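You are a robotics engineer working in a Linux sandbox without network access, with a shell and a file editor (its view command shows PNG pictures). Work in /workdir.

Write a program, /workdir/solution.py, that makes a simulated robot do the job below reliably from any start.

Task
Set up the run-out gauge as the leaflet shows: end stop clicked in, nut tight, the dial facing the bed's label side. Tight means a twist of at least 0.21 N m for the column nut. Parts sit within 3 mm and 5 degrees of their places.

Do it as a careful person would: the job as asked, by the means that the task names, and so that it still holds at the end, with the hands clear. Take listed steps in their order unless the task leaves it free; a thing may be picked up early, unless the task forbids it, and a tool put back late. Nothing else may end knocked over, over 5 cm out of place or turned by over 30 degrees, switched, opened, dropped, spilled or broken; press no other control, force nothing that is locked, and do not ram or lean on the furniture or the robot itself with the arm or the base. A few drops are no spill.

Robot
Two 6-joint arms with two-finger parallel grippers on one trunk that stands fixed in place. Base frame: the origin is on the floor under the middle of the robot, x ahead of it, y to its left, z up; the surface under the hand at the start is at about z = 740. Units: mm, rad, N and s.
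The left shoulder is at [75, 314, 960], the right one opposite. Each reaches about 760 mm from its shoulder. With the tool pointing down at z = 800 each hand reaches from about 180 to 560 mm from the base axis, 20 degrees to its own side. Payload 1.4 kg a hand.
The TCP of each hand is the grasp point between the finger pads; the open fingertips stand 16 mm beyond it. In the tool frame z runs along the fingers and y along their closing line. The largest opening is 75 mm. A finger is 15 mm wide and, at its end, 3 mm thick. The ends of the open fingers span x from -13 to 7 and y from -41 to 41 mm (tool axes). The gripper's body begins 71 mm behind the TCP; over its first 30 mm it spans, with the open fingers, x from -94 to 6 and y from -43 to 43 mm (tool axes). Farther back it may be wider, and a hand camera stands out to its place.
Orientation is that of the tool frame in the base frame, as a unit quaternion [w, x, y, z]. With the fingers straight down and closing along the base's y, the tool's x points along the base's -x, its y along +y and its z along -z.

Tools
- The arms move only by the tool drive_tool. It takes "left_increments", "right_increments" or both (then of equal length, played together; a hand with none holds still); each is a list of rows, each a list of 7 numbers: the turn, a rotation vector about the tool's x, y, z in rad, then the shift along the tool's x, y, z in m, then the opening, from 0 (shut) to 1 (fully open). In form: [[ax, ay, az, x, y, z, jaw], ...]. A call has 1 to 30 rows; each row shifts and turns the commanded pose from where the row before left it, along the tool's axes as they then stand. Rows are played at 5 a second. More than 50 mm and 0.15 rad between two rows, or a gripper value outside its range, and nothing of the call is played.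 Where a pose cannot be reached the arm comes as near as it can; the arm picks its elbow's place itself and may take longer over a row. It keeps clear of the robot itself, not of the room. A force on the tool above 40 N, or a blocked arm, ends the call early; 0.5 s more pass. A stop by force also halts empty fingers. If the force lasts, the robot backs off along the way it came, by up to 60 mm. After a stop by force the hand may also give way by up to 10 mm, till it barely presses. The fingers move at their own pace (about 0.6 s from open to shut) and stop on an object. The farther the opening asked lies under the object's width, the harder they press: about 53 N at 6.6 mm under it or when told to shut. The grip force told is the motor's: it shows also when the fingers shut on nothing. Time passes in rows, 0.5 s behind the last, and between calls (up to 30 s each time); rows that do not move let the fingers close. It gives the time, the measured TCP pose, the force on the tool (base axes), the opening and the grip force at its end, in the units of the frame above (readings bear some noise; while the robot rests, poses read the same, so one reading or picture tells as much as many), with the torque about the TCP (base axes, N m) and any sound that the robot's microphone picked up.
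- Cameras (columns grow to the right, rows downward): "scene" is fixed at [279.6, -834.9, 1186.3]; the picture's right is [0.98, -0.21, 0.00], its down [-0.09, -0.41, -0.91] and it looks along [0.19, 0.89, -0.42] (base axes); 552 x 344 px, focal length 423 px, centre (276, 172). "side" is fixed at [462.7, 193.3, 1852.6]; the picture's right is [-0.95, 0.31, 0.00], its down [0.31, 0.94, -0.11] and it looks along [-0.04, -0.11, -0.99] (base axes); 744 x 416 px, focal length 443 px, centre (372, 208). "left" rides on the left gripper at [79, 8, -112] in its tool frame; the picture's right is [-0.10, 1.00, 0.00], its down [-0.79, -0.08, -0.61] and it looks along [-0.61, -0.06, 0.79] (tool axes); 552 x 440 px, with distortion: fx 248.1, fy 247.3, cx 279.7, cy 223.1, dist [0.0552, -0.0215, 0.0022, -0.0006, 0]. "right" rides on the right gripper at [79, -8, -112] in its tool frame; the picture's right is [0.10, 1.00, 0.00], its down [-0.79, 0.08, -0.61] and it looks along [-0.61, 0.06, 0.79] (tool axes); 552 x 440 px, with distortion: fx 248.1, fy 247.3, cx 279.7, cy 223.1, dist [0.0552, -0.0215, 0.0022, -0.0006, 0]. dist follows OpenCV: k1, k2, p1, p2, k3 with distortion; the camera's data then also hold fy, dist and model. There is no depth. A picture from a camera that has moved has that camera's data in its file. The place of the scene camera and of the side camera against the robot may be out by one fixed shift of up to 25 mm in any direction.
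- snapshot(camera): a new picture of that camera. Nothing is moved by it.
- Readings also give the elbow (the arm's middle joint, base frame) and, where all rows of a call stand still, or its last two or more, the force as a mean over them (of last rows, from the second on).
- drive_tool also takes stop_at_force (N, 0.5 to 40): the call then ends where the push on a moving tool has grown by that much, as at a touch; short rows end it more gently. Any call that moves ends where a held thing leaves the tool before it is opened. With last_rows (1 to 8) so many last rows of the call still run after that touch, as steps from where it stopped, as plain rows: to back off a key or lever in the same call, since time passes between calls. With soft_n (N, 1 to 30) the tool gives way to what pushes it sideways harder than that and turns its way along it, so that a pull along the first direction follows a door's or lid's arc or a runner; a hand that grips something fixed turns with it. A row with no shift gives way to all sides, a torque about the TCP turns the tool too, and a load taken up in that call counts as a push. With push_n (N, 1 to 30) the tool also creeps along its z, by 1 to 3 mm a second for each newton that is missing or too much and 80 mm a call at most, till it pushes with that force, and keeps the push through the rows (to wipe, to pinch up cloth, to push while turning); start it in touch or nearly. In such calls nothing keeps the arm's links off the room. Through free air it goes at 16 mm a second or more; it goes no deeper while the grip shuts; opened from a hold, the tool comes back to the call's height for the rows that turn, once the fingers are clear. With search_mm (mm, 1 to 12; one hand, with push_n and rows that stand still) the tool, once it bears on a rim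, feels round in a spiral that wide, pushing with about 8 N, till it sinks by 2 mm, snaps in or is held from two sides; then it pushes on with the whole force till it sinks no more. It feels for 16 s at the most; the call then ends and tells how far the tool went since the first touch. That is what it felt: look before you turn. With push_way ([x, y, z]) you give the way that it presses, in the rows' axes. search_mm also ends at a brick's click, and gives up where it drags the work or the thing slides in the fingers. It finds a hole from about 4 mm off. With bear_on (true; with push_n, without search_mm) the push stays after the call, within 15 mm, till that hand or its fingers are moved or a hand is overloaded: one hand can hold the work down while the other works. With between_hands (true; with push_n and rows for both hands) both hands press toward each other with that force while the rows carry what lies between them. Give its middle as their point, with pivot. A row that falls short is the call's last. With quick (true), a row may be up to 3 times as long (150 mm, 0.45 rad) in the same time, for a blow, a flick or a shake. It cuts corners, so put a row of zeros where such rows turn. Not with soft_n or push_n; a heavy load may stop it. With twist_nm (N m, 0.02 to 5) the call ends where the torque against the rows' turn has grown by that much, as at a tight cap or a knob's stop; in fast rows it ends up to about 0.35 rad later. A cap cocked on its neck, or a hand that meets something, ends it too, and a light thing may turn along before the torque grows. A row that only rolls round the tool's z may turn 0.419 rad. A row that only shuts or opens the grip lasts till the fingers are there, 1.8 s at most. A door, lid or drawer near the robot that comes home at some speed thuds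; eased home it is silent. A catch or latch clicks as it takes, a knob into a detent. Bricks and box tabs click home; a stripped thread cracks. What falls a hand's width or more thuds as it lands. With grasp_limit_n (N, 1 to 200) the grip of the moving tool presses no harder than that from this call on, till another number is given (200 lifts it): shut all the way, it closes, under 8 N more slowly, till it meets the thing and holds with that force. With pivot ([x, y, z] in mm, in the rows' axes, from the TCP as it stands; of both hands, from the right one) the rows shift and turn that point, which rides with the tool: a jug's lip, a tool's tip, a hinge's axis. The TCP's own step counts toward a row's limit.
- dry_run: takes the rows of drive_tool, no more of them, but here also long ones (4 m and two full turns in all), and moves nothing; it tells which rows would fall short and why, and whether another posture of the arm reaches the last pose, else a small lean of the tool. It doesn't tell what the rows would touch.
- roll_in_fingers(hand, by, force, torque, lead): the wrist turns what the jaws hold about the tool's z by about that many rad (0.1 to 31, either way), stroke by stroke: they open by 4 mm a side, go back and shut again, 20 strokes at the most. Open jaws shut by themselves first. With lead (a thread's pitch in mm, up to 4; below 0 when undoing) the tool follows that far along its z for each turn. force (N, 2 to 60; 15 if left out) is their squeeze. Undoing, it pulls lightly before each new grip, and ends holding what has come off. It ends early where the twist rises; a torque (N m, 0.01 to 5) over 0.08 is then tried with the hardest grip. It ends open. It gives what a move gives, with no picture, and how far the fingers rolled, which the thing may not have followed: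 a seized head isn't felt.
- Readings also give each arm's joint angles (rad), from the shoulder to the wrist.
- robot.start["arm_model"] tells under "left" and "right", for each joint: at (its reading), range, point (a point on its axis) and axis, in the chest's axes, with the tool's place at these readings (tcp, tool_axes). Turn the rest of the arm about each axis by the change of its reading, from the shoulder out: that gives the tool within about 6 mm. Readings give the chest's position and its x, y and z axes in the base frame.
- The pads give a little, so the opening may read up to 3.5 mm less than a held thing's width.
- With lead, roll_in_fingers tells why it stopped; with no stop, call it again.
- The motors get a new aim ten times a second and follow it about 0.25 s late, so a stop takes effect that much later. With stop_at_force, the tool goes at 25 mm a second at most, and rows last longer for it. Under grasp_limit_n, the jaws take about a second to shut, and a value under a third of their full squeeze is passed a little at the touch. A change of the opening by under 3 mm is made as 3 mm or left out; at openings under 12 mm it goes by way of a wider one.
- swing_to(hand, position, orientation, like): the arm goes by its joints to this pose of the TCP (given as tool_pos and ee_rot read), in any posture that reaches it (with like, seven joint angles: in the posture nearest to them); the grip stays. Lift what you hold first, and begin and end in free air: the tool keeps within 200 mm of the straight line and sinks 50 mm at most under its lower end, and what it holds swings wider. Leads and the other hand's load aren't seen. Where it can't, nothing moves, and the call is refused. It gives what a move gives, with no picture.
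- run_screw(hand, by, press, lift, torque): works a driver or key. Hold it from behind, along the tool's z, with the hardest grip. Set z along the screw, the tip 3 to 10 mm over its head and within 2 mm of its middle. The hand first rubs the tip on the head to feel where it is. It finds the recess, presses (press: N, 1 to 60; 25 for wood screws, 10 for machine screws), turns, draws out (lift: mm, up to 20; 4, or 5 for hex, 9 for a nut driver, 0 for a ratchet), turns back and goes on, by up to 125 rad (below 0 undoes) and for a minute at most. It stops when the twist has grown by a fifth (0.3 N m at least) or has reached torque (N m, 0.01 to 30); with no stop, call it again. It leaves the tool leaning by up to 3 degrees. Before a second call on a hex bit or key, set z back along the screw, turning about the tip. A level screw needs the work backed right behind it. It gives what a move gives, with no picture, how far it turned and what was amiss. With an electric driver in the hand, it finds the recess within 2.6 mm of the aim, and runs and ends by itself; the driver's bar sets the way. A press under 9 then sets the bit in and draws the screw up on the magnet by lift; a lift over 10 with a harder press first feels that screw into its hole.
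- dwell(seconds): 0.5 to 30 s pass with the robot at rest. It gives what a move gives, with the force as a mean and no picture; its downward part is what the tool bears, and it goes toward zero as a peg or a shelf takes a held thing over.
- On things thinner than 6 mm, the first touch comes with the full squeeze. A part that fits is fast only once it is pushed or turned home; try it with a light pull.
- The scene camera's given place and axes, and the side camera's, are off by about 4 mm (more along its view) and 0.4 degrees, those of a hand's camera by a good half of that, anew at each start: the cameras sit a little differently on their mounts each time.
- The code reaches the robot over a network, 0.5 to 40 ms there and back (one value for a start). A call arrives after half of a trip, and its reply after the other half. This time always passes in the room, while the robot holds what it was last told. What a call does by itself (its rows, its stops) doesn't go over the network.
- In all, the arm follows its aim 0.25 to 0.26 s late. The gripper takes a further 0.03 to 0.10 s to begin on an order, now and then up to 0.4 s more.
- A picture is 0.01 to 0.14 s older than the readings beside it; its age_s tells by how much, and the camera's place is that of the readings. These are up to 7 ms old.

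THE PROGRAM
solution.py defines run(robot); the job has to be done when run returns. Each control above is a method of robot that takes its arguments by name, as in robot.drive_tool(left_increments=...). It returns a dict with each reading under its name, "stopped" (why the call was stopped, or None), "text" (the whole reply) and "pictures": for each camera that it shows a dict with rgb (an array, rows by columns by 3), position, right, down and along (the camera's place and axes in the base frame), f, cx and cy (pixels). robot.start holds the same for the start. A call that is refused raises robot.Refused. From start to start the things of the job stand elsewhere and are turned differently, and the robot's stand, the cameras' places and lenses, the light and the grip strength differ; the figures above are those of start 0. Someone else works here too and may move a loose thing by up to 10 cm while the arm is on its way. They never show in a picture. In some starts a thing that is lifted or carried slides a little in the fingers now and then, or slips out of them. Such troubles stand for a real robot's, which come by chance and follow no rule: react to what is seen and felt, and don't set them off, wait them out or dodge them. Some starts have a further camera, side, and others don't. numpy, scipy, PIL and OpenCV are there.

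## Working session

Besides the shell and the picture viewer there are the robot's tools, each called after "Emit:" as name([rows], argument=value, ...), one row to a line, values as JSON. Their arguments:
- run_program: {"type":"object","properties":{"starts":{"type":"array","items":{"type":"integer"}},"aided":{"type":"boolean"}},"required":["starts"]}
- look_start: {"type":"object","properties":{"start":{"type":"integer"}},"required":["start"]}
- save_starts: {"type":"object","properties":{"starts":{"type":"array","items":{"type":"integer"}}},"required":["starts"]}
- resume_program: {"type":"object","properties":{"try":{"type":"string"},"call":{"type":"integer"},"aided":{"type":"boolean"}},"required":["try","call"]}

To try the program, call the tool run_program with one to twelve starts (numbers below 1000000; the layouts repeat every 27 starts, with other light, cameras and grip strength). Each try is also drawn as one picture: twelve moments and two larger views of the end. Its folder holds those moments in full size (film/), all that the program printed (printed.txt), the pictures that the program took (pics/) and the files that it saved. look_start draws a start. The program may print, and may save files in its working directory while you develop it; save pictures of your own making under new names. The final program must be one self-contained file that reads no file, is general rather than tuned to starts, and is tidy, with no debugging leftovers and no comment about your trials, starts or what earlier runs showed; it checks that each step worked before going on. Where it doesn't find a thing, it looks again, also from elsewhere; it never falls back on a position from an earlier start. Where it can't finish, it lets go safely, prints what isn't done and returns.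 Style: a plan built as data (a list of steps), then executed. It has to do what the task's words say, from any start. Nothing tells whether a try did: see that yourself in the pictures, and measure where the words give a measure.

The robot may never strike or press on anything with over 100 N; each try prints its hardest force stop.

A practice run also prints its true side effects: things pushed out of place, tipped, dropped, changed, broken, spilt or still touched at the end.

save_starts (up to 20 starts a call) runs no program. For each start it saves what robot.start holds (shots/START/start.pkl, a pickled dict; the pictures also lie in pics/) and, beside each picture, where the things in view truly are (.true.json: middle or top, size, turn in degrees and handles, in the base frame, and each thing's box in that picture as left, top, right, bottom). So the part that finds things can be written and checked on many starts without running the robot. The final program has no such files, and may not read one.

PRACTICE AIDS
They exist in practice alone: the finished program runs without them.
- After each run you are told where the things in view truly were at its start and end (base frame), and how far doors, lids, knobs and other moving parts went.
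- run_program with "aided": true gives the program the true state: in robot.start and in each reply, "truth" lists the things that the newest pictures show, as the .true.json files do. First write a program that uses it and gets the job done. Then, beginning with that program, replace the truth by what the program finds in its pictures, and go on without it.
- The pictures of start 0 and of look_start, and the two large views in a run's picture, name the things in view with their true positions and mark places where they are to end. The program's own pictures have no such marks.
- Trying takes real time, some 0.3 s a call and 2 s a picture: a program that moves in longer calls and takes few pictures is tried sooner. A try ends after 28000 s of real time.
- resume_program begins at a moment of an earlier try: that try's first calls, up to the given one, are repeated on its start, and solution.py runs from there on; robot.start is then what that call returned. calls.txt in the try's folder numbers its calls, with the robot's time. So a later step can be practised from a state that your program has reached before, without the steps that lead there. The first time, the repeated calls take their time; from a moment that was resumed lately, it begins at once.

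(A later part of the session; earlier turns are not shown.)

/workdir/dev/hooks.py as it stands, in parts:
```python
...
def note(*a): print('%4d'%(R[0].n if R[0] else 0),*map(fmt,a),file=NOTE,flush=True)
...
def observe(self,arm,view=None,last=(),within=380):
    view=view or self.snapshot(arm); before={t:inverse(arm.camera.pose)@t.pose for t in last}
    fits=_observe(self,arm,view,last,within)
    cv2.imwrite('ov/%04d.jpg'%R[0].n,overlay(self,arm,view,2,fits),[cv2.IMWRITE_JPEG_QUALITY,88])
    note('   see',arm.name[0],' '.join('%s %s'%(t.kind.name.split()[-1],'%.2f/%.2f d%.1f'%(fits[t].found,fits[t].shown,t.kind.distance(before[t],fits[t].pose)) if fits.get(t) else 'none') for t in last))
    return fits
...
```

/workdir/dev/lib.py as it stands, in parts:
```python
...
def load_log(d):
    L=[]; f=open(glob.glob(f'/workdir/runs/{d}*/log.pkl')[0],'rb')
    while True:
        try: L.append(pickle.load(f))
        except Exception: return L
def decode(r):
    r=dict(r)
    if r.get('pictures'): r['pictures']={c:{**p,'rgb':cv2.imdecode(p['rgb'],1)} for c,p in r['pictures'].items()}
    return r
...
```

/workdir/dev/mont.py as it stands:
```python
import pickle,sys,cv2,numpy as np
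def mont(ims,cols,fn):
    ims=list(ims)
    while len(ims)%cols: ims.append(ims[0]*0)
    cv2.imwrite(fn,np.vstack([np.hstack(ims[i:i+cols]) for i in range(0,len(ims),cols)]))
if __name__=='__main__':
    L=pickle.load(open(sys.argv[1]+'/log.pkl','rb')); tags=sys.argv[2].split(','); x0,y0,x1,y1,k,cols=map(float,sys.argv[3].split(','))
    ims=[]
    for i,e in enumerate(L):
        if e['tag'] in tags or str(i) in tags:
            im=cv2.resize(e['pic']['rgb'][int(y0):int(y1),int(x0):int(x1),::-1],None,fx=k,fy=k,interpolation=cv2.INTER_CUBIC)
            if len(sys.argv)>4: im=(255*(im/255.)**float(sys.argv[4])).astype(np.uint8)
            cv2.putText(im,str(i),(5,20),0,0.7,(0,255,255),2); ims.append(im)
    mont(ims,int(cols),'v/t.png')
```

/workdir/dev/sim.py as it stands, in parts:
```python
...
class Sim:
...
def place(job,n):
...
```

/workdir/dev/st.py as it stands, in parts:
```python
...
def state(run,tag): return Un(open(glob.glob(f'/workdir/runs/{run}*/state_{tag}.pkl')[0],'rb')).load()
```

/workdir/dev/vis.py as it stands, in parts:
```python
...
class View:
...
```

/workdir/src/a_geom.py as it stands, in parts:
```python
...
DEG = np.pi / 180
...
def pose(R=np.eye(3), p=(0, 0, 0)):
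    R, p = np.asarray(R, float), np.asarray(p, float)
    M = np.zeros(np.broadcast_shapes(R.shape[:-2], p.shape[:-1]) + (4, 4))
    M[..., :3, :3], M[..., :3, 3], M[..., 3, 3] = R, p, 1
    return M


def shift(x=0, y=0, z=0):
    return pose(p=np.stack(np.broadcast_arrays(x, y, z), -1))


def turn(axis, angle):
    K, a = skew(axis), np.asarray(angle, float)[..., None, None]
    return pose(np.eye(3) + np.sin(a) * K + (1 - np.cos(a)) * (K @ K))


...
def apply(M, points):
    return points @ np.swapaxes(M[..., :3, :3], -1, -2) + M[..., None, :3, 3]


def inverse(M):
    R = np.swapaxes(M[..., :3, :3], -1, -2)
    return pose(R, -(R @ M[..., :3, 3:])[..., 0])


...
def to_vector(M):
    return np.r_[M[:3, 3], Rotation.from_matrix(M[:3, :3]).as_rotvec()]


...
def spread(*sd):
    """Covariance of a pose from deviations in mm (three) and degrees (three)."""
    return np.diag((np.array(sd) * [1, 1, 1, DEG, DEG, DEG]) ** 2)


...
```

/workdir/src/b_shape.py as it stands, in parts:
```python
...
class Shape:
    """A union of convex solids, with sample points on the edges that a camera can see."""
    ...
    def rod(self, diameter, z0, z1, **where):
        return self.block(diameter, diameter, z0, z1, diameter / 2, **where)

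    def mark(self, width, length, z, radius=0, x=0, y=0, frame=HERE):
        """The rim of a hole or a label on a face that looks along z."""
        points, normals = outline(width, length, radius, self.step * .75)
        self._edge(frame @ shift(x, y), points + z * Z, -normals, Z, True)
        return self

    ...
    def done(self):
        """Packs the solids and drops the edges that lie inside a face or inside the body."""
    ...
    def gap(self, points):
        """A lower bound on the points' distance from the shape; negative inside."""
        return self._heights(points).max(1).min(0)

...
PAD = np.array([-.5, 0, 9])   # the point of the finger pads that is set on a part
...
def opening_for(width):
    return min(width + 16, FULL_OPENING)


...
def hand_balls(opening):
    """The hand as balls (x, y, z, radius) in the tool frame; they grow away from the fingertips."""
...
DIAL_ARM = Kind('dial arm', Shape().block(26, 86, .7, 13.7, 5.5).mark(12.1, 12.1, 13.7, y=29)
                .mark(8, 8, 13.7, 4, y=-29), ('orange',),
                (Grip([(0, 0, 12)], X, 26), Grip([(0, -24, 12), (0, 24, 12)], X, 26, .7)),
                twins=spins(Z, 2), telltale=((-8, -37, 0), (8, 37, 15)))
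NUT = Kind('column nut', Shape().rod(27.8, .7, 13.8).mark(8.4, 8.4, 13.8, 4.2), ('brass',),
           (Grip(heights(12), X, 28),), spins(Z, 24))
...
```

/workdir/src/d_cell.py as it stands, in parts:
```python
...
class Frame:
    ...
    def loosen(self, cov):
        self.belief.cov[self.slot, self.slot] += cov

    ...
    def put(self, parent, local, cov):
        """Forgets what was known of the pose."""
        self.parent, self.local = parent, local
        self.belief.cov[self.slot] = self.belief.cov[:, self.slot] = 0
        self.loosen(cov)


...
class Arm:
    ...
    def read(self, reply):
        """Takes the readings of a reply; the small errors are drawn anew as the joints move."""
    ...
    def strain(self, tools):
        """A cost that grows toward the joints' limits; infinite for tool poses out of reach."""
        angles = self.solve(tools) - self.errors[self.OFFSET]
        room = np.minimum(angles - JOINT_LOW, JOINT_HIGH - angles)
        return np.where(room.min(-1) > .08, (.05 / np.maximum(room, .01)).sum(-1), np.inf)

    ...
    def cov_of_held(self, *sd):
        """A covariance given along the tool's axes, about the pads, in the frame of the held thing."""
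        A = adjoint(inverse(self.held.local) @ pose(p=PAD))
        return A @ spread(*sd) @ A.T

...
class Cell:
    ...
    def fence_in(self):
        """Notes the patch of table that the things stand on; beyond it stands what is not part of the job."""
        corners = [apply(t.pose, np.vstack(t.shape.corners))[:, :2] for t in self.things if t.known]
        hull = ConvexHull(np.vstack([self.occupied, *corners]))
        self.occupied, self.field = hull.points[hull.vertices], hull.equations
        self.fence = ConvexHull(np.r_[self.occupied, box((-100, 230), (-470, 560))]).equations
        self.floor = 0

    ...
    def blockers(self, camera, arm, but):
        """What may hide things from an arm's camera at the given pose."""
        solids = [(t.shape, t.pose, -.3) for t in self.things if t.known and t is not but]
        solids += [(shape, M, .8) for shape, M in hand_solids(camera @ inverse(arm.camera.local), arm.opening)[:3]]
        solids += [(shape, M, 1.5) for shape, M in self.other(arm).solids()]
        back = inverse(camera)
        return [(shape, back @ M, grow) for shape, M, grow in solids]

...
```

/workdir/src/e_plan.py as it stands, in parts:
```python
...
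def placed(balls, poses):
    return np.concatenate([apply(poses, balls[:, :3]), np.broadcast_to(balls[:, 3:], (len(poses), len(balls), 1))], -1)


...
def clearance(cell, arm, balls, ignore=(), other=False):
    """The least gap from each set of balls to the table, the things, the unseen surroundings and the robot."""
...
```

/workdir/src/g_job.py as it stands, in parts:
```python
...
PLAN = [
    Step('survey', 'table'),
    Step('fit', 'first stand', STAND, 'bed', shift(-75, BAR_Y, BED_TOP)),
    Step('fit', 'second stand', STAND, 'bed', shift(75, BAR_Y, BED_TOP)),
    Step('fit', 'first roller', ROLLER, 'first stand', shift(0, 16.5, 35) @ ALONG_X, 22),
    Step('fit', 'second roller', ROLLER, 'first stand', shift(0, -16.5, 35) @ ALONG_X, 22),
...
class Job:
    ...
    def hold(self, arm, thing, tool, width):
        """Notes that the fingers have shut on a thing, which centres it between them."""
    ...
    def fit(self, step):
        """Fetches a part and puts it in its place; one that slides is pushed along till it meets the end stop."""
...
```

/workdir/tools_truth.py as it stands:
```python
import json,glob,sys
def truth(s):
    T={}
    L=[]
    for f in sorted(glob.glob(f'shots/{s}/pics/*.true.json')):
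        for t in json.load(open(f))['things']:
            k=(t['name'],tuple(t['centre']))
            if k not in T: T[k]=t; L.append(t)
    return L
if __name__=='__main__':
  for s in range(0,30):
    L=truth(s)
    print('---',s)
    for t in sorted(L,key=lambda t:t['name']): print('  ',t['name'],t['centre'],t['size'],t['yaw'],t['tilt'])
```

```bash
cd /workdir && cat dev/sim.py dev/all.sh dev/why.py dev/top.py dev/st.py
```

```text
exec(open('/workdir/dev/lib.py').read())
import traceback
VERB='-v' in sys.argv
def note(*a):
    if VERB: print(*a)
class Sim:
    class Refused(Exception): pass
    def __init__(s,n):
        s.start=Fake(n).start; s.n=0; s.t=0; s.side={'left':-1,'right':1}; s.r={k:v for k,v in s.start.items() if k!='pictures'}; s.block={'left':0,'right':0}
        s.foot={h:shift(*s.start['arm_model'][h]['point'][0][:2])@pose(p=s.start['chest position']) for h in s.side}
        s.cmd={h:link_frames(s.side[h],np.delete(s.start[h+'_joint angles'],2))[-1] for h in s.side}; s.q={h:np.delete(s.start[h+'_joint angles'],2) for h in s.side}
    def drive_tool(s,**kw):
        s.n+=1; r=s.r=dict(s.r); r['stopped']=None; r['text']=''
        for h in s.side:
            for row in kw.get(h+'_increments',()):
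                assert np.linalg.norm(row[3:6])<=.05 and np.linalg.norm(row[:3])<=.15,row
                s.cmd[h]=s.cmd[h]@from_vector(np.r_[np.array(row[3:6])*1000,row[:3]]); q=solve_joints(s.side[h],s.cmd[h]); s.t+=.2
                assert apart(link_frames(s.side[h],q)[-1],s.cmd[h])[0]<1 and (q>JOINT_LOW-.05).all() and (q<JOINT_HIGH+.05).all(),q
                s.q[h]=q+np.clip(s.q[h]-q,-Arm.FRICTION,Arm.FRICTION)
                if row[6]*75>s.block[h]: s.block[h]=0
                r[h+'_grip_width']=max(row[6]*75,s.block[h])
            r[h+'_joint angles']=np.insert(s.q[h],2,0); r[h+'_tool_pos']=(s.foot[h]@link_frames(s.side[h],s.q[h])[-1])[:3,3]
        s.t+=.5; r['heard']='snap'
        for h in s.side: r[h+'_torque']=[0,0,.5]; r[h+'_contact_force']=[0,0,0]
        s.last=r; return r
def off(thing,base,goal): return to_vector(inverse(base.pose@goal)@thing.pose)/[1,1,1,DEG,DEG,DEG]
def words(r): return ''
good=Fit(HERE,0,0,.9,.9,0,0)
Cell.snapshot=lambda s,arm:None
Cell.check_mount=Cell.tell_from_twins=lambda *a:None
Cell.observe=lambda s,arm,view=None,last=(),within=0:{t:good for t in s.things}
Cell.scan=lambda s,arm:None

_t=Job.shut
def t(s,arm,thing,width): s.cell.robot.block[arm.name]=width; _t(s,arm,thing,width)
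Job.shut=t
_c=Job.confirm
def c(s,step,thing,eyes): thing.local=step.goal; _c(s,step,thing,eyes)
Job.confirm=c; TRIES=1
def truth_of(*a): return ''
ACTS=[]
def _log(name):
    f=getattr(Job,name)
    def g(s,*a):
        m=[x for x in a if isinstance(x,Move)][0]; th=m.arm.held or s.cell.other(m.arm).held or a[0]
        T=th.pose@m.tool if name=='pick' else s.seat(*a)@inverse(th.local) if name=='hover' else None
        ACTS.append({'pick':' '+th.kind.name.split()[-1][:4]+'%d:'%m.width,'hover':'>'}.get(name,'['+name+']')+m.arm.name[0].upper()+('%.0f'%(np.arccos(-T[2,2])/DEG) if T is not None else '')); return f(s,*a)
    setattr(Job,name,g)
for _n in ('pick','hover','nudge','set_down','hand_over'): _log(_n)
def layout(n):
    T={}
    for m in (n%27,n%27+27):
        if m<40:
            for t in truth(m):
                if t['name'] in NAMES and not any(u['name']==t['name'] and np.linalg.norm(np.subtract(u['centre'],t['centre']))<30 for u in T.values()): T[len(T)]=t
        break
    return list(T.values())
def place(job,n):
    T=truth(n)
    for th in job.cell.things:
        if th.parent: continue
        c=[t for t in T if NAMES.get(t['name']) is th.kind]
        if not c:
            kids={RACK:'steel roller',HOLDER:'square column',REST:'test bar'}.get(th.kind); c=[t for t in T if t['name']==kids]
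            if not c or (th.kind is RACK and len(c)<4): raise KeyError(th.kind.name)
            c=[{**c[0],'centre':np.mean([t['centre'] for t in c],0)}]
        else: T.remove(c[0])
        M=shift(*c[0]['centre'][:2])@turn(Z,c[0]['yaw']*DEG)
        th.put(None,M@shift(y=-12)@DIAL.stands[1]@(turn(Z,np.pi) if n%27 in(19,22) else HERE) if th.kind is DIAL else M@th.kind.stands[0],0); th.lost=False
if __name__=='__main__':
  for n in [int(a) for a in sys.argv[1:] if a[0]!='-']:
    t0=time.time(); job=Job(Sim(n)); bad=[]
    try: place(job,n)
    except KeyError as e: print(n,'no truth for',e); continue
    try:
        ACTS.clear()
        for step in PLAN: bad=step.name; job.do(step)
        bad='ok'
    except Trouble as e: bad=f'{bad}: {e} '+str([f'{f.name}' for f in traceback.extract_tb(e.__traceback__)][2:])
    print(n,bad,'%.0fs'%(time.time()-t0),''.join(ACTS)[0 if VERB else ''.join(ACTS).find(' stop'):],flush=True)
#!/bin/bash
cd /workdir; export OMP_NUM_THREADS=1
python dev/sim.py $(seq 0 2 26) > /tmp/a.txt 2>&1 & python dev/sim.py $(seq 1 2 26) > /tmp/b.txt 2>&1; wait; sort -n /tmp/a.txt /tmp/b.txt
import sys; A=sys.argv[1:]; sys.argv=sys.argv[:1]; __name__='x'
exec(open('/workdir/dev/sim.py').read())
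def parts(cell,arm,balls,ignore):
    out={t.kind.name:gaps(balls,[(t.shape,t.pose)])[0] for t in cell.things if t not in ignore}
    h=balls[...,2]-TABLE; o=(balls[...,:2]@cell.fence[:,:2].T+cell.fence[:,2]).max(-1)
    out['table']=(h-balls[...,3]).min(); out['fence']=(np.maximum(75+h/4-o,h-310)-balls[...,3]).min(); out['other']=gaps(balls,cell.other(arm).solids())[0]
    out['trunk']=gaps(balls,[(TRUNK,HERE)]+[(POST,a.foot) for a in cell.arms])[0]
    return ' '.join('%s %.0f'%kv for kv in sorted(out.items(),key=lambda kv:kv[1])[:2])
_fw=find_way; LAST=[]
def find_way(cell,arm,tool):
    w=_fw(cell,arm,tool)
    if w is None: LAST[:]=[arm,tool]
    return w
def wayballs(arm,joints):
    frames=[arm.base@F for F in link_frames(arm.side,joints)]
    b={'hand':placed(hand_balls(round(arm.opening)),frames[-1]),**{k:placed(skin_balls(LINKS[k],40,8),frames[k]) for k in (2,3)}}
    if arm.held: b['held']=placed(skin_balls(arm.held.shape,8,0),frames[-1]@arm.held.local)
    return b
TRIES=1
for n in map(int,A):
    job=Job(Sim(n)); place(job,n); cell=job.cell
    try:
        for step in PLAN: job.do(step)
        print(n,'ok')
    except Trouble as e:
        print('---',n,step.name,e)
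        if 'free way' in str(e):
            arm,tool=LAST; print('tilt',np.arccos(-tool[2,2])/DEG,'strain',arm.strain(tool),arm.solve(tool),'from',arm.joints)
            for q in (arm.joints,arm.solve(tool)): print({k:parts(cell,arm,b,[arm.held]) for k,b in wayballs(arm,q[None]).items()})
            continue
        th=[t for t in cell.things if t.kind is step.kind and not t.fitted][0]; k=th.kind
        route=Route(cell,th,job.built[step.base].pose@step.goal,step.depth)
        for arm in cell.arms:
            T=combine(th.pose,k.symmetry,k.tools); W=np.tile(k.widths,len(k.symmetry)); ok=np.isfinite(arm.strain(T))&(T[:,2,2]<-.5)
            st=route.stance(arm,th.pose@k.symmetry,k.tools,k.widths,5)
            print(arm.name,'reachable',ok.sum(),'stance',np.isfinite(st).sum(),'fit',np.isfinite(route.to_go[arm]).sum(),route.to_go[arm].min())
            R=[(clearance(cell,arm,placed(hand_balls(opening_for(w)),t[None]),[th])[0],t,w) for t,w in zip(T[ok],W[ok])]
            for c,t,w in sorted(R,key=lambda r:-r[0])[:4]: print('   tilt %.0f w %.0f'%(np.arccos(-t[2,2])/DEG,w),parts(cell,arm,placed(hand_balls(opening_for(w)),t[None]),[th]),'up',arm.strain(shift(z=20)@t),'back',arm.strain(t@shift(z=-50)))
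        route.add_stations(); print('stations',len(route.stations),np.isfinite(route.from_station).sum() if len(route.stations) else 0)
import sys; A=sys.argv[1:]; sys.argv=sys.argv[:1]; __name__='x'
exec(open('/workdir/dev/sim.py').read())
def top(cell,label='',k=.42,extra=()):
    im=np.full((int(760*k),int(1300*k),3),255,np.uint8)
    P=lambda p: np.c_[(650-p[:,1])*k,(880-p[:,0])*k].astype('i4')
    for s in (1,-1):
        for r in (485,600,690): cv2.circle(im,tuple(map(int,P(np.array([[60,300*s]]))[0])),int(r*k),(220,220,220),1)
    for t in extra:
        M=shift(*t['centre'][:2])@turn(Z,t['yaw']*DEG); w,l=t['size'][:2]
        cv2.polylines(im,[P(apply(M,np.array([[w,l,0],[w,-l,0],[-w,-l,0],[-w,l,0]])/2))],True,(0,0,255),1)
    for t in cell.things:
        for c in t.shape.corners: cv2.polylines(im,[cv2.convexHull(P(apply(t.pose,c)))],True,(0,0,0),1)
    cv2.putText(im,str(label),(3,18),0,.6,(255,0,0),2); return im
ims=[]
for n in map(int,A):
    job=Job(Sim(n)); place(job,n)
    ims.append(top(job.cell,n,extra=[t for t in truth(n) if t['name'] not in NAMES and t['name'] not in('steel roller','square column','test bar','end stop')]))
mont(ims,3,'/workdir/v/t.png')
# offline access to saved states
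exec(open('/workdir/dev/lib.py').read())
KINDS=[BED,RACK,REST,HOLDER,STAND,ROLLER,STOP,COLUMN,BAR,DIAL_ARM,NUT,DIAL]
class Un(pickle.Unpickler):
    def persistent_load(s,i):
        if i=='robot': return None
        if i[0]=='P': return [p for p in PLAN if p.name==i[1:]][0]
        k=[k for k in KINDS if k.name==i[1:]][0]
        return k if i[0]=='K' else k.shape
    def find_class(s,m,n): return globals()[n] if m=='solmod' else super().find_class(m,n)
def state(run,tag): return Un(open(glob.glob(f'/workdir/runs/{run}*/state_{tag}.pkl')[0],'rb')).load()
```

```bash
cd /workdir && awk '/## step 12/{f=1} f' runs/027_start35/notes.txt | head -70 | cut -c1-150; cat dev/lib.py dev/ov.py dev/raw.py
```

```text
 345 ## step 12 fit the nut
 345 pick column nut right cost 3.39 tilt 38 w 28.00 at [584.4 -363.7 747.3]
 349    see r nut 0.79/1.00 d0.5
 351    see r nut 0.79/1.00 d2.2
 353    see r nut 0.77/1.00 d0.7
 355    see r nut 0.74/1.00 d0.7
 358    see r nut 0.70/0.84 d20.8
 358 held, off plan [16.0 5.1 -6.3 1.1 -2.0 -0.2] opening 27.00
 358 carry fit 1.21
 360    see r nut 0.62/0.93 d3.2
 362    see r column 0.71/0.41 d0.3 nut 0.66/0.89 d1.2
 363    see l column 0.69/0.49 d1.4 nut 0.18/1.00 d1.6
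 365    see r column 0.74/0.34 d0.7 nut 0.68/0.91 d0.8
 366    see l column 0.77/0.44 d0.3 nut 0.24/1.00 d2.0
 366 hover [-2.2 1.4 8.8 -0.3 0.5 0.1]
 367   peck 0 aim [0.0 0.0] miss [-2.3 -0.8 -1.1]
 371    see r column 0.79/0.29 d0.6 nut 0.26/1.00 d3.4
 372    see l column 0.71/0.39 d0.2 nut 0.42/1.00 d1.5
 372 confirm 3.40 0.63 [0.3 0.4] [1.4 -2.3 -2.1 -0.3 -0.5 -0.4]
 372 TROUBLE fit the nut the nut does not sit in its place
 374 pick column nut left cost 1.80 tilt 23 w 28.00 at [524.6 72.7 860.9]
 378    see l nut 0.19/1.00 d5.1
 378 TROUBLE fit the nut the column nut is not where it was
 380 >> search
 382    see l 
 385    see r 
 387    see r 
 390    see l 
 392    see l 
 394    see l 
 397    see r 
 399    see r 
 402    see l 
 404    see l 
 404 TROUBLE fit the nut the column nut is not to be found
 406 >> search
 408    see l 
 411    see r 
 413    see r 
 416    see l 
 419    see r 
 421    see r 
 424    see l 
 426    see l 
 429    see r 
 431    see r 
 434    see l 
 436    see l 
 436 TROUBLE fit the nut the column nut is not to be found
 438 >> search
 440    see l 
 443    see r 
 446    see l 
 449    see r 
 451    see r 
 453    see r 
 456    see l 
 458    see l 
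 461    see r 
 463    see r 
 466    see l 
 468    see l 
 468 TROUBLE fit the nut the column nut is not to be found
 470 >> search
 472    see l 
 475    see r 
 477    see r 
 480    see l 
 482    see l 
 482 TROUBLE fit the nut no hand can grip the column nut
import sys,pickle,time,glob
for f in sorted(glob.glob('/workdir/src/[a-z]_*.py')): exec(compile(open(f).read(),f,'exec'))
sys.path.insert(0,'/workdir'); sys.path.insert(0,'/workdir/dev')
from tools_truth import truth
from mont import mont
np.set_printoptions(precision=2,suppress=True,linewidth=200)
class Fake:
    def __init__(s,n): s.start=pickle.load(open(f'/workdir/shots/{n}/start.pkl','rb'))
def truth_cell(n):
    cell=Cell(Fake(n)); N={'gauge bed':BED,'roller stand':STAND,'nylon roller holder':RACK,'nylon gauge holder':HOLDER,'dial arm':DIAL_ARM,'column nut':NUT,'small dial indicator':DIAL,'nylon bar rest':REST}
    for t in truth(n):
        if t['name'] in N:
            k=N[t['name']]; M=shift(*t['centre'][:2])@turn(Z,t['yaw']*DEG)
            if k is DIAL: M=M@shift(y=-12)@DIAL.stands[1]@(turn(Z,np.pi) if n%27 in(19,22) else HERE)
            else: M=M@k.stands[0]
            th=cell.add(k,None,M); th.lost=False
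            if k is RACK:
                for y in (-69,-23,23,69): cell.add(ROLLER,th,shift(0,y,35)@ALONG_X)
            if k is HOLDER: cell.add(COLUMN,th,shift(z=42)); cell.add(STOP,th,shift(-62,0,42))
            if k is REST: cell.add(BAR,th,shift(z=24.5)@ALONG_X)
    cell.fence_in(); return cell
exec(open('/workdir/dev/draw.py').read())
NAMES={'gauge bed':BED,'roller stand':STAND,'nylon roller holder':RACK,'nylon gauge holder':HOLDER,'dial arm':DIAL_ARM,'column nut':NUT,'small dial indicator':DIAL,'nylon bar rest':REST}
def load_log(d):
    L=[]; f=open(glob.glob(f'/workdir/runs/{d}*/log.pkl')[0],'rb')
    while True:
        try: L.append(pickle.load(f))
        except Exception: return L
def decode(r):
    r=dict(r)
    if r.get('pictures'): r['pictures']={c:{**p,'rgb':cv2.imdecode(p['rgb'],1)} for c,p in r['pictures'].items()}
    return r
class Start:
    def __init__(s,L): s.start=decode(L[0][2])
def joint_log(d,h):
    """(index, rows, aim joints, measured joints, reply) for each drive call of hand h; the aim is integrated from the start"""
    L=load_log(d); side=-1 if h=='left' else 1; st=L[0][2]; foot=shift(*st['arm_model'][h]['point'][0][:2])@pose(p=st['chest position'])
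    def meas(r):
        T=link_frames(side,np.delete(r[h+'_joint angles'],2))[-1]; T[:3,3]=r[h+'_tool_pos']-foot[:3,3]; return T
    C=meas(st); out=[]
    for i,(name,kw,r) in enumerate(L):
        if name=='drive_tool' and h+'_increments' in kw:
            rows=np.array(kw[h+'_increments'])
            for row in rows: C=C@from_vector(np.r_[row[3:6]*1000,row[:3]])
            out.append((i,rows,solve_joints(side,C),solve_joints(side,meas(r)),r))
    return out
import sys,glob,cv2,numpy as np
sys.path.insert(0,'/workdir/dev'); from mont import mont
d=glob.glob(f'/workdir/runs/{sys.argv[1]}*')[0]; crop=[300,60,800,520]; k=1; cols=3; ims=[]
for a in sys.argv[2:]:
    if ',' in a: crop=list(map(int,a.split(',')))
    elif a[0]=='x': k=float(a[1:])
    elif a[0]=='c': cols=int(a[1:])
    else:
        im=cv2.imread(f'{d}/ov/{int(a):04d}.jpg')[crop[1]:crop[3],crop[0]:crop[2]]; im=cv2.resize(im,None,fx=k,fy=k,interpolation=cv2.INTER_AREA if k<1 else cv2.INTER_CUBIC); cv2.putText(im,a,(3,18),0,.6,(0,255,255),2); ims.append(im)
mont(ims,min(cols,len(ims)),'/workdir/v/t.png')
# raw.py RUN n:cx,cy,w ... (cx,cy in 2x overlay pixels)
exec(open('/workdir/dev/lib.py').read())
L=load_log(sys.argv[1]); ims=[]
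for a in sys.argv[2:]:
    n,c=a.split(':'); cx,cy,w=map(int,c.split(',')); name,kw,r=L[int(n)]; im=decode(r)['pictures'][kw['camera']]['rgb'][...,::-1]; k=450/w*2
    im=cv2.warpAffine((255*(im/255)**.7).astype('u1'),np.array([[k,0,225-k*cx/2],[0,k,225-k*cy/2]]),(450,450),flags=cv2.INTER_CUBIC); cv2.putText(im,n,(3,18),0,.6,(0,255,255),2); ims.append(im)
mont(ims,min(3,len(ims)),'/workdir/v/t.png')
```

```bash
cd /workdir && python - <<'E'
import json,glob
for s in (0,3):
    f=glob.glob(f'shots/{s}/pics/*scene*.true.json')[0]
    T=json.load(open(f))
    T=T if isinstance(T,list) else T.get('things',T)
    for t in T:
        if t['name'] in('column nut','dial arm','square column','dial gauge','dial indicator','dial'): print(t)
    print([t['name'] for t in T])
E
```

```text
{'name': 'square column', 'centre': [660.0, -135.0, 808.0], 'size': [19.0, 19.0, 106.0], 'yaw': -96.0, 'tilt': 0, 'foot_top_z': [755.0, 861.0], 'box': [382, 154, 397, 193]}
{'name': 'dial arm', 'centre': [453.0, -106.0, 747.0], 'size': [26.0, 86.0, 14.0], 'yaw': 96.0, 'tilt': 0, 'foot_top_z': [740.0, 754.0], 'box': [264, 202, 307, 219]}
{'name': 'column nut', 'centre': [465.0, -266.0, 747.0], 'size': [28.0, 28.0, 14.0], 'yaw': 81.0, 'tilt': 0, 'foot_top_z': [740.0, 754.0], 'box': [305, 247, 322, 261]}
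['gauge bed', 'roller stand', 'roller stand', 'steel roller', 'steel roller', 'steel roller', 'steel roller', 'square column', 'test bar', 'dial arm', 'small dial indicator', 'brass end stop', 'column nut', 'nylon bar rest', 'nylon roller holder', 'nylon gauge holder']
{'name': 'square column', 'centre': [546.0, -205.0, 808.0], 'size': [19.0, 19.0, 106.0], 'yaw': -70.0, 'tilt': 0, 'foot_top_z': [755.0, 861.0], 'box': [419, 202, 443, 258]}
{'name': 'dial arm', 'centre': [354.0, -113.0, 747.0], 'size': [26.0, 86.0, 14.0], 'yaw': -175.0, 'tilt': 0, 'foot_top_z': [740.0, 754.0], 'box': [273, 236, 302, 271]}
{'name': 'column nut', 'centre': [300.0, -125.0, 747.0], 'size': [28.0, 28.0, 14.0], 'yaw': 82.0, 'tilt': 0, 'foot_top_z': [740.0, 754.0], 'box': [245, 251, 263, 266]}
['gauge bed', 'roller stand', 'roller stand', 'steel roller', 'steel roller', 'steel roller', 'steel roller', 'square column', 'test bar', 'dial arm', 'small dial indicator', 'brass end stop', 'column nut', 'nylon bar rest', 'nylon roller holder', 'nylon gauge holder']
```

```bash
cd /workdir && python dev/ov.py 027_start35 353 355 358 362 363 366 c3 380,100,760,480
```

```text
(no output)
```

View /workdir/v/t.png

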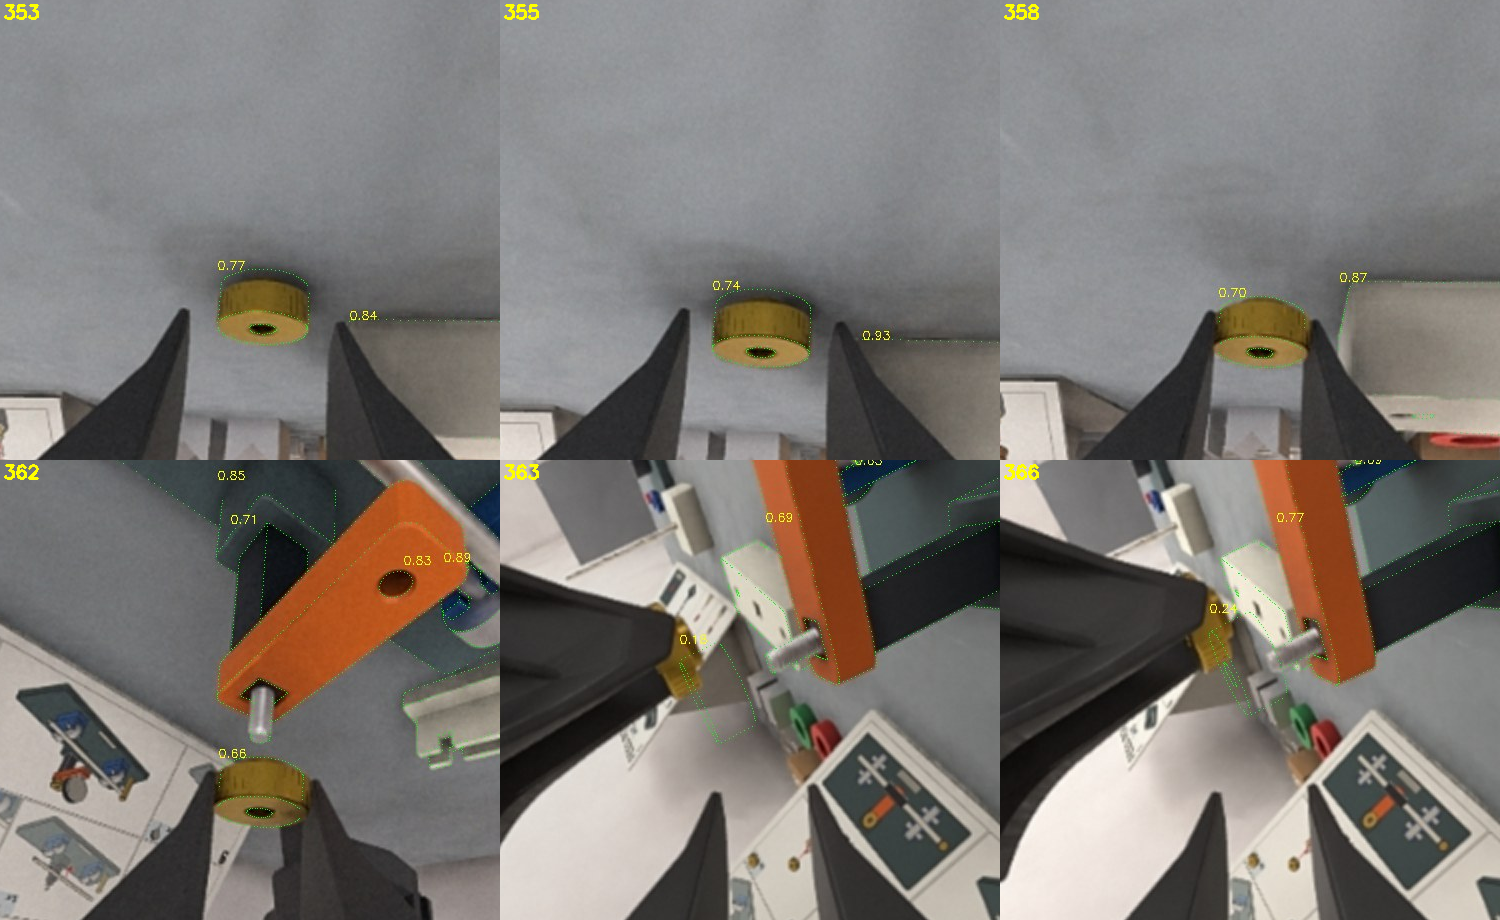

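```bash
cd /workdir && cat > dev/t20.py <<'E'
exec(open('/workdir/dev/st.py').read())
L=load_log('027_start35')
def nut(d,z0,b,top=13.8,hole=8.4): return Shape().rod(d,z0,top).rod(b,.7,z0+1).mark(hole,hole,top,hole/2).done()
job=state('027_start35',12); cell=job.cell; arm=cell.arms[1]; th=[t for t in cell.things if t.kind is NUT][0]
th.shape=nut(27.8,3.7,20); F=[]
for n in range(346,367):
    name,kw,r=L[n]
    if name=='drive_tool':
        for a in cell.arms: a.read(r)
        if arm.opening<30 and not arm.held:
            T=inverse(th.pose)@arm.pose; job.hold(arm,th,T,28)
    else:
        a=cell.arms[kw['camera']=='right']; v=View(decode(r)['pictures'][kw['camera']])
        if n==358: arm.held.loosen(arm.cov_of_held(1,.1,1,.3,3,.3))
        f=cell.observe(a,v,[th])[th]; print(n,a.name,'%.2f %.2f'%(f.found,f.shown), to_vector(T@th.local)/[1,1,1,DEG,DEG,DEG] if arm.held else '')
        F.append((v,f.pose,cell.blockers(a.camera.pose,a,th)))
rng=np.random.default_rng(0)
def score(s): return [np.mean([ (lambda f:f.trust.mean())(fit(v,s,M,spread(1,1,1,2,2,2),B,rng)) for _ in range(3)]) for v,M,B in F]
for z0 in (2.8,3.2,3.6,4,4.4,4.8): s=score(nut(27.8,z0,20)); print('z0',z0,np.array(s),np.mean(s))
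for b in (15,16,17,18,19,20,21,22): s=score(nut(27.8,4,b)); print('b',b,np.array(s),np.mean(s))
for h in (7,7.5,8,8.5,9): s=score(nut(27.8,4,18,hole=h)); print('h',h,np.array(s),np.mean(s))
E
OMP_NUM_THREADS=1 python dev/t20.py
```

```text
349 right 0.86 1.00 
351 right 0.80 1.00 
353 right 0.78 1.00 
355 right 0.82 1.00 
358 right 0.86 0.80 [ 1.27  0.56  0.15 -0.09  0.57  0.05]
360 right 0.91 0.84 [ 1.65  0.63  0.02 -0.13  0.56  0.06]
362 right 0.90 0.82 [ 1.81  0.67 -0.03 -0.08  0.62  0.06]
363 left 0.76 0.48 [0.06 0.21 0.63 0.01 0.55 0.04]
365 right 0.85 0.82 [ 0.13  0.22  0.61 -0.01  0.64  0.04]
366 left 0.75 0.39 [ 0.06  0.2   0.63 -0.02  0.56  0.04]
z0 2.8 [0.75 0.78 0.77 0.82 0.87 0.88 0.86 0.6  0.84 0.55] 0.7728635169485044
z0 3.2 [0.81 0.84 0.81 0.87 0.92 0.93 0.92 0.74 0.91 0.76] 0.8497642899027943
z0 3.6 [0.88 0.84 0.82 0.88 0.9  0.92 0.92 0.83 0.92 0.8 ] 0.8710591543026233
z0 4 [0.91 0.85 0.83 0.89 0.88 0.89 0.89 0.85 0.9  0.81] 0.8696627636983434
z0 4.4 [0.91 0.85 0.82 0.83 0.81 0.84 0.83 0.81 0.84 0.76] 0.8309600122977129
z0 4.8 [0.9  0.84 0.78 0.75 0.77 0.78 0.77 0.74 0.76 0.65] 0.7726178967880564
b 15 [0.92 0.92 0.91 0.94 0.8  0.84 0.85 0.9  0.89 0.88] 0.8853382739121065
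b 16 [0.92 0.92 0.91 0.93 0.83 0.86 0.86 0.91 0.89 0.88] 0.8908592013743721
b 17 [0.92 0.92 0.9  0.92 0.87 0.89 0.88 0.9  0.91 0.88] 0.9000314667083987
b 18 [0.92 0.9  0.88 0.91 0.89 0.91 0.9  0.9  0.93 0.84] 0.8968691878087294
b 19 [0.92 0.88 0.85 0.9  0.9  0.92 0.91 0.85 0.93 0.84] 0.8898022938391439
b 20 [0.91 0.85 0.83 0.88 0.87 0.89 0.89 0.84 0.9  0.82] 0.8688237194311912
b 21 [0.88 0.83 0.81 0.85 0.83 0.86 0.86 0.81 0.85 0.82] 0.8424610545110596
b 22 [0.86 0.82 0.79 0.83 0.79 0.82 0.82 0.78 0.81 0.81] 0.8117492973290684
h 7 [0.94 0.92 0.88 0.88 0.87 0.87 0.86 0.9  0.89 0.84] 0.8847673503960592
h 7.5 [0.94 0.92 0.89 0.89 0.88 0.89 0.88 0.9  0.91 0.87] 0.896605643986532
h 8 [0.94 0.92 0.88 0.9  0.89 0.9  0.9  0.9  0.93 0.84] 0.8994517642086063
h 8.5 [0.92 0.89 0.88 0.91 0.89 0.91 0.9  0.9  0.93 0.85] 0.8976151827944993
h 9 [0.91 0.87 0.87 0.9  0.88 0.9  0.91 0.89 0.93 0.83] 0.8886474657223806
```

```bash
cd /workdir && python - <<'E'
import re
p='src/b_shape.py'; s=open(p).read()
s=s.replace("Shape().rod(27.8, .7, 13.8).mark(8.4, 8.4, 13.8, 4.2)","Shape().rod(27.8, 3.8, 13.8).rod(18, .7, 5).mark(8.2, 8.2, 13.8, 4.1)")
open(p,'w').write(s)
E
cat > build.sh <<'E'
#!/bin/bash
cd /workdir
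if [ -n "$1" ]; then cat src/[a-z]_*.py dev/hooks.py "$1" > solution.py; else cat src/[a-z]_*.py | grep -v '^\s*note(' > solution.py; fi
python -m py_compile solution.py
E
export OMP_NUM_THREADS=1; (python dev/why.py 1 15 17 > /tmp/w1.txt 2>&1 &  python dev/why.py 9 18 23 > /tmp/w2.txt 2>&1; wait); cat /tmp/w1.txt /tmp/w2.txt | cut -c1-260; python dev/top.py 1 9 15 17 18 23
```

```text
--- 1 dial no hand can grip the dial
left reachable 0 stance 0 fit 126 1.0501093483853168
right reachable 18 stance 0 fit 129 0.8322122617739187
   tilt 30 w 55 table 2 holder 19 up inf back 0.3546084649889758
   tilt 30 w 55 holder 1 table 2 up 0.5491411562580896 back 0.32393990564564035
   tilt 45 w 55 roller stand 1 table 1 up 0.3361022988763612 back 0.30129512098184613
   tilt 38 w 55 test bar 0 table 1 up 0.5442519874965114 back 0.3656104219167708
stations 144 72
--- 15 dial arm no hand can grip the dial arm
left reachable 0 stance 0 fit 30 0.8887354880435627
right reachable 0 stance 0 fit 25 1.0845415389665927
stations 36 36
--- 17 nut no free way for the right hand
tilt 15.000000000000018 strain 0.30660146958236795 [ 0.12 -0.05  2.71  0.25  1.44 -0.49] from [ 0.1  -0.05  2.43 -0.04  0.8  -0.16]
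{'hand': 'bed 25 roller rack 25', 2: 'bed 25 roller rack 25', 3: 'bed 25 roller rack 25'}
{'hand': 'trunk 3 column nut 18', 2: 'trunk -2 bed 25', 3: 'bed 25 roller rack 25'}
--- 9 dial no hand can grip the dial
left reachable 0 stance 0 fit 113 0.9813034378963242
right reachable 4 stance 0 fit 88 1.5655246162428185
   tilt 45 w 55 holder -17 table 1 up 0.3778236628620433 back 0.27409132191538554
   tilt 52 w 55 holder -23 table 1 up 0.2797273909067142 back 0.24281319040475058
   tilt 45 w 55 holder -23 table -5 up 0.3760041839073913 back 0.2735277552770786
   tilt 52 w 55 holder -23 table -5 up 0.28021685677427033 back 0.24301948594406392
stations 144 72
--- 18 dial arm no hand can grip the dial arm
left reachable 0 stance 0 fit 28 0.9788419085608602
right reachable 6 stance 0 fit 24 1.0384815418804096
   tilt 38 w 26 holder -5 table 2 up 0.6876507401766238 back 0.39178543403504495
   tilt 45 w 26 holder -5 table 2 up 0.4515805938801176 back 0.33823860873294065
   tilt 45 w 26 holder -9 table 2 up 0.35328643661169756 back 0.31357432566249877
   tilt 52 w 26 holder -11 table 2 up 0.32918922118787103 back 0.29774483110149363
stations 54 54
--- 23 test bar no free way for the left hand
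tilt 0.0 strain 0.33371472570239036 [ 0.56 -0.1   2.7   0.54  1.57 -1.1 ] from [-0.53  0.56  2.35  0.25  0.31 -0.27]
{'hand': 'column 20 bed 23', 2: 'bed 25 roller rack 25', 3: 'bed 25 roller rack 25'}
{'hand': 'test bar 22 bed 25', 2: 'trunk -8 bed 25', 3: 'trunk 15 bed 25'}
```

View /workdir/v/t.png

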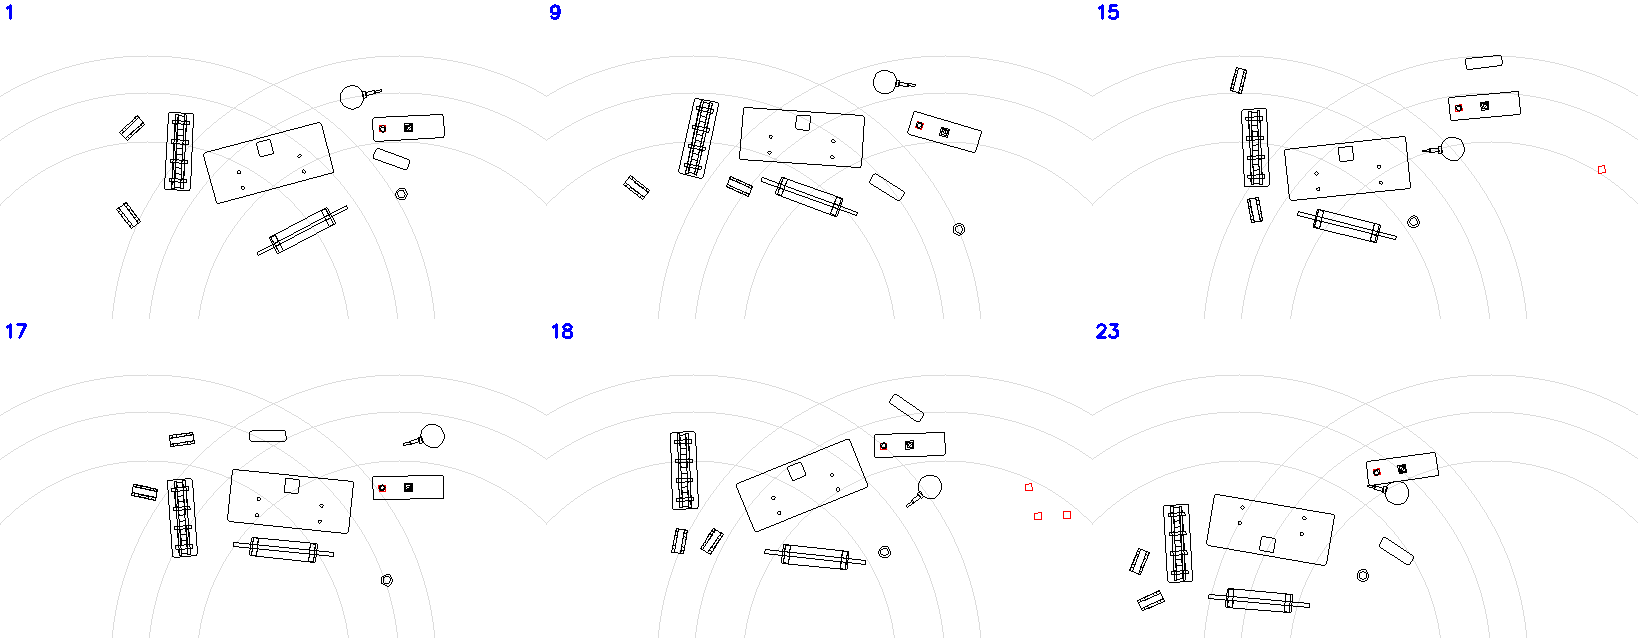

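```bash
cd /workdir && cat > dev/t21.py <<'E'
import sys; A=sys.argv[1:]; sys.argv=sys.argv[:1]; __name__='x'
exec(open('/workdir/dev/sim.py').read())
def built_upto(n,name):
    job=Job(Sim(n)); place(job,n); cell=job.cell; cell.fence_in()
    for step in PLAN:
        if step.name==name: return job,step
        if step.action=='fit':
            th=[t for t in cell.things if t.kind is step.kind and not t.fitted][0]; th.put(job.built[step.base],step.goal,0); th.fitted=True; th.stored=False; job.built[step.name]=th
FACE=np.array([(x,0,z) for z in np.arange(15,-10,-2.) for x in np.arange(6,-4-(16-z),-2.)])
def fine(job,th,place,N=40000):
    rng=np.random.default_rng(0); k=th.kind; cell=job.cell; i=rng.integers(len(k.tools),size=N)
    T=k.twins[rng.integers(len(k.twins),size=N)]@k.tools[i]@pose(p=PAD)@turn(Y,rng.uniform(-4,4,N)*DEG)@shift(rng.uniform(-10,10,N),0,rng.uniform(-10,10,N))@pose(p=-PAD); W=k.widths[i]
    arm=cell.arms[1]; R=place@T; ok=np.isfinite(arm.strain(R))&(R[:,2,2]<-.5); out=[]
    for t,w in zip(T[ok],W[ok]):
        bite=min((k.shape.gap(apply(t,FACE+s*(w/2-.5)*Y))<0).sum()*4 for s in (1,-1))
        if bite<36 or k.shape.gap(apply(t,hand_balls(opening_for(w))[:,:3])).min()<2.5 or k.shape.gap(apply(t,hand_balls(w)[:,:3])).min()<-.8: continue
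        c=min(clearance(cell,arm,placed(hand_balls(o),(place@t@shift(z=-b))[None]),[th])[0] for o,b in((opening_for(w),0),(w,0),(opening_for(w),30)))
        out.append((c,bite,np.arccos(-(place@t)[2,2])/DEG,float(arm.strain(shift(z=20)@place@t))))
    return len(out),sum(o[0]>1.5 for o in out),sum(o[0]>1.5 and np.isfinite(o[3]) for o in out),np.array(sorted(out)[::-1][:2]).ravel()
if A:
  for n in map(int,A):
    job,step=built_upto(n,'dial' if n in(1,9) else 'dial arm'); th=[t for t in job.cell.things if t.kind is step.kind][0]
    print(n,th.middle,fine(job,th,th.pose))
    if step.kind is DIAL_ARM:
        for side,end,a in product((1,-1),(1,-1),(45,60,75,90)):
            pv=shift(y=-end*.37*43); M=th.pose@pv@turn(Z,side*end*a*DEG)@inverse(pv); r=fine(job,th,M,20000)
            if r[0]: print('   ',side,end,a,M[:2,3],r)
E
export OMP_NUM_THREADS=1; (python dev/t21.py 1 15 > /tmp/w1.txt 2>&1 &  python dev/t21.py 9 18 > /tmp/w2.txt 2>&1; wait); cat /tmp/w1.txt /tmp/w2.txt | cut -c1-200
```

```text
1 [ 653.02 -210.1   748.5 ] (397, np.int64(16), np.int64(15), array([10.  , 52.  , 31.94,  0.37,  8.23, 40.  , 37.02,  0.47]))
15 [ 732.  -283.   747.2] (0, 0, 0, array([], dtype=float64))
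    1 1 45 [ 742.7  -277.19] (26, np.int64(0), np.int64(0), array([-6.24, 56.  , 58.44,  0.57, -6.53, 56.  , 58.53,  0.55]))
    1 1 60 [ 744.87 -273.65] (160, np.int64(0), np.int64(0), array([ -0.89,  84.  ,  47.73,   0.47,  -2.04, 112.  ,  48.16,   0.48]))
    1 1 75 [ 746.05 -269.67] (228, np.int64(12), np.int64(12), array([ 6.13, 40.  , 44.84,  0.41,  5.6 , 60.  , 44.99,  0.35]))
    1 1 90 [ 746.16 -265.51] (247, np.int64(26), np.int64(26), array([ 7.6 , 40.  , 44.84,  0.37,  6.91, 44.  , 40.94,  0.61]))
    1 -1 60 [ 746.53 -289.47] (57, np.int64(0), np.int64(0), array([ -1.8 ,  60.  ,  53.57,   0.63,  -3.91, 168.  ,  52.41,   0.68]))
    1 -1 75 [ 748.52 -293.12] (164, np.int64(16), np.int64(15), array([ 6.24, 60.  , 46.52,  0.51,  5.84, 60.  , 46.71,  0.49]))
    1 -1 90 [ 749.49 -297.16] (227, np.int64(28), np.int64(28), array([ 7.57, 40.  , 44.36,  0.4 ,  6.79, 40.  , 45.1 ,  0.41]))
    -1 1 45 [ 720.32 -279.54] (11, np.int64(0), np.int64(0), array([-10.98,  36.  ,  57.4 ,   0.86, -14.29,  84.  ,  57.21,   0.78]))
    -1 1 60 [ 717.47 -276.53] (262, np.int64(0), np.int64(0), array([-2.36, 44.  , 47.88,  0.6 , -3.86, 48.  , 49.44,  0.43]))
    -1 1 75 [ 715.48 -272.88] (402, np.int64(14), np.int64(10), array([ 6.18, 40.  , 42.75,   inf,  4.63, 36.  , 50.99,  0.29]))
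    -1 1 90 [ 714.51 -268.84] (450, np.int64(47), np.int64(43), array([ 7.63, 40.  , 42.75,  0.41,  7.11, 40.  , 41.5 ,  0.42]))
    -1 -1 45 [ 721.3  -288.81] (161, np.int64(0), np.int64(0), array([-5.47, 36.  , 48.99,  0.77, -6.25, 40.  , 49.8 ,  0.66]))
    -1 -1 60 [ 719.13 -292.35] (357, np.int64(0), np.int64(0), array([-1.03, 36.  , 43.96,  0.57, -1.4 , 40.  , 46.85,  0.38]))
    -1 -1 75 [ 717.95 -296.33] (437, np.int64(18), np.int64(17), array([ 6.22, 40.  , 46.28,  0.33,  3.87, 40.  , 41.34,  0.55]))
    -1 -1 90 [ 717.84 -300.49] (446, np.int64(45), np.int64(41), array([ 7.98, 36.  , 43.96,  0.32,  7.76, 40.  , 46.28,  0.32]))
9 [ 681.99 -179.1   748.5 ] (169, np.int64(3), np.int64(3), array([ 3.38, 48.  , 44.14,  0.29,  2.01, 64.  , 45.48,  0.28]))
18 [ 668.  -209.   747.2] (884, np.int64(0), np.int64(0), array([-0.22, 44.  , 38.72,  0.76, -0.48, 40.  , 42.34,   inf]))
    1 1 90 [ 690.09 -204.71] (313, np.int64(0), np.int64(0), array([ 1.38, 40.  , 44.38,  0.54,  1.28, 56.  , 40.09,   inf]))
    1 -1 45 [ 674.72 -219.15] (657, np.int64(93), np.int64(92), array([ 7.82, 40.  , 32.2 ,  0.31,  7.69, 36.  , 39.51,  0.27]))
    1 -1 60 [ 674.97 -223.3 ] (650, np.int64(101), np.int64(99), array([ 7.82, 40.  , 32.2 ,  0.32,  7.69, 36.  , 39.51,  0.28]))
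    1 -1 75 [ 674.15 -227.37] (615, np.int64(31), np.int64(29), array([ 7.06, 40.  , 35.58,  0.41,  6.1 , 64.  , 31.56,   inf]))
    1 -1 90 [ 672.29 -231.09] (528, np.int64(3), np.int64(2), array([ 2.85, 36.  , 39.51,  0.57,  2.61, 60.  , 36.7 ,   inf]))
    -1 1 45 [ 661.28 -198.85] (724, np.int64(84), np.int64(79), array([ 8.25, 36.  , 28.94,  0.48,  8.21, 36.  , 29.63,  0.57]))
    -1 1 60 [ 661.03 -194.7 ] (705, np.int64(89), np.int64(84), array([ 8.25, 36.  , 28.94,  0.62,  8.21, 36.  , 29.63,   inf]))
    -1 1 75 [ 661.85 -190.63] (637, np.int64(24), np.int64(23), array([ 4.98, 68.  , 41.09,  0.32,  4.75, 80.  , 40.93,  0.32]))
    -1 1 90 [ 663.71 -186.91] (476, np.int64(0), np.int64(0), array([  1.48,  44.  ,  40.8 ,   0.81,   0.19, 108.  ,  47.26,   0.4 ]))
    -1 -1 75 [ 648.67 -210.18] (644, np.int64(0), np.int64(0), array([-4.67, 36.  , 47.82,  0.66, -4.88, 48.  , 48.12,  0.73]))
    -1 -1 90 [ 645.91 -213.29] (700, np.int64(3), np.int64(1), array([ 4.12, 48.  , 37.93,   inf,  4.11, 40.  , 38.04,  0.7 ]))
```

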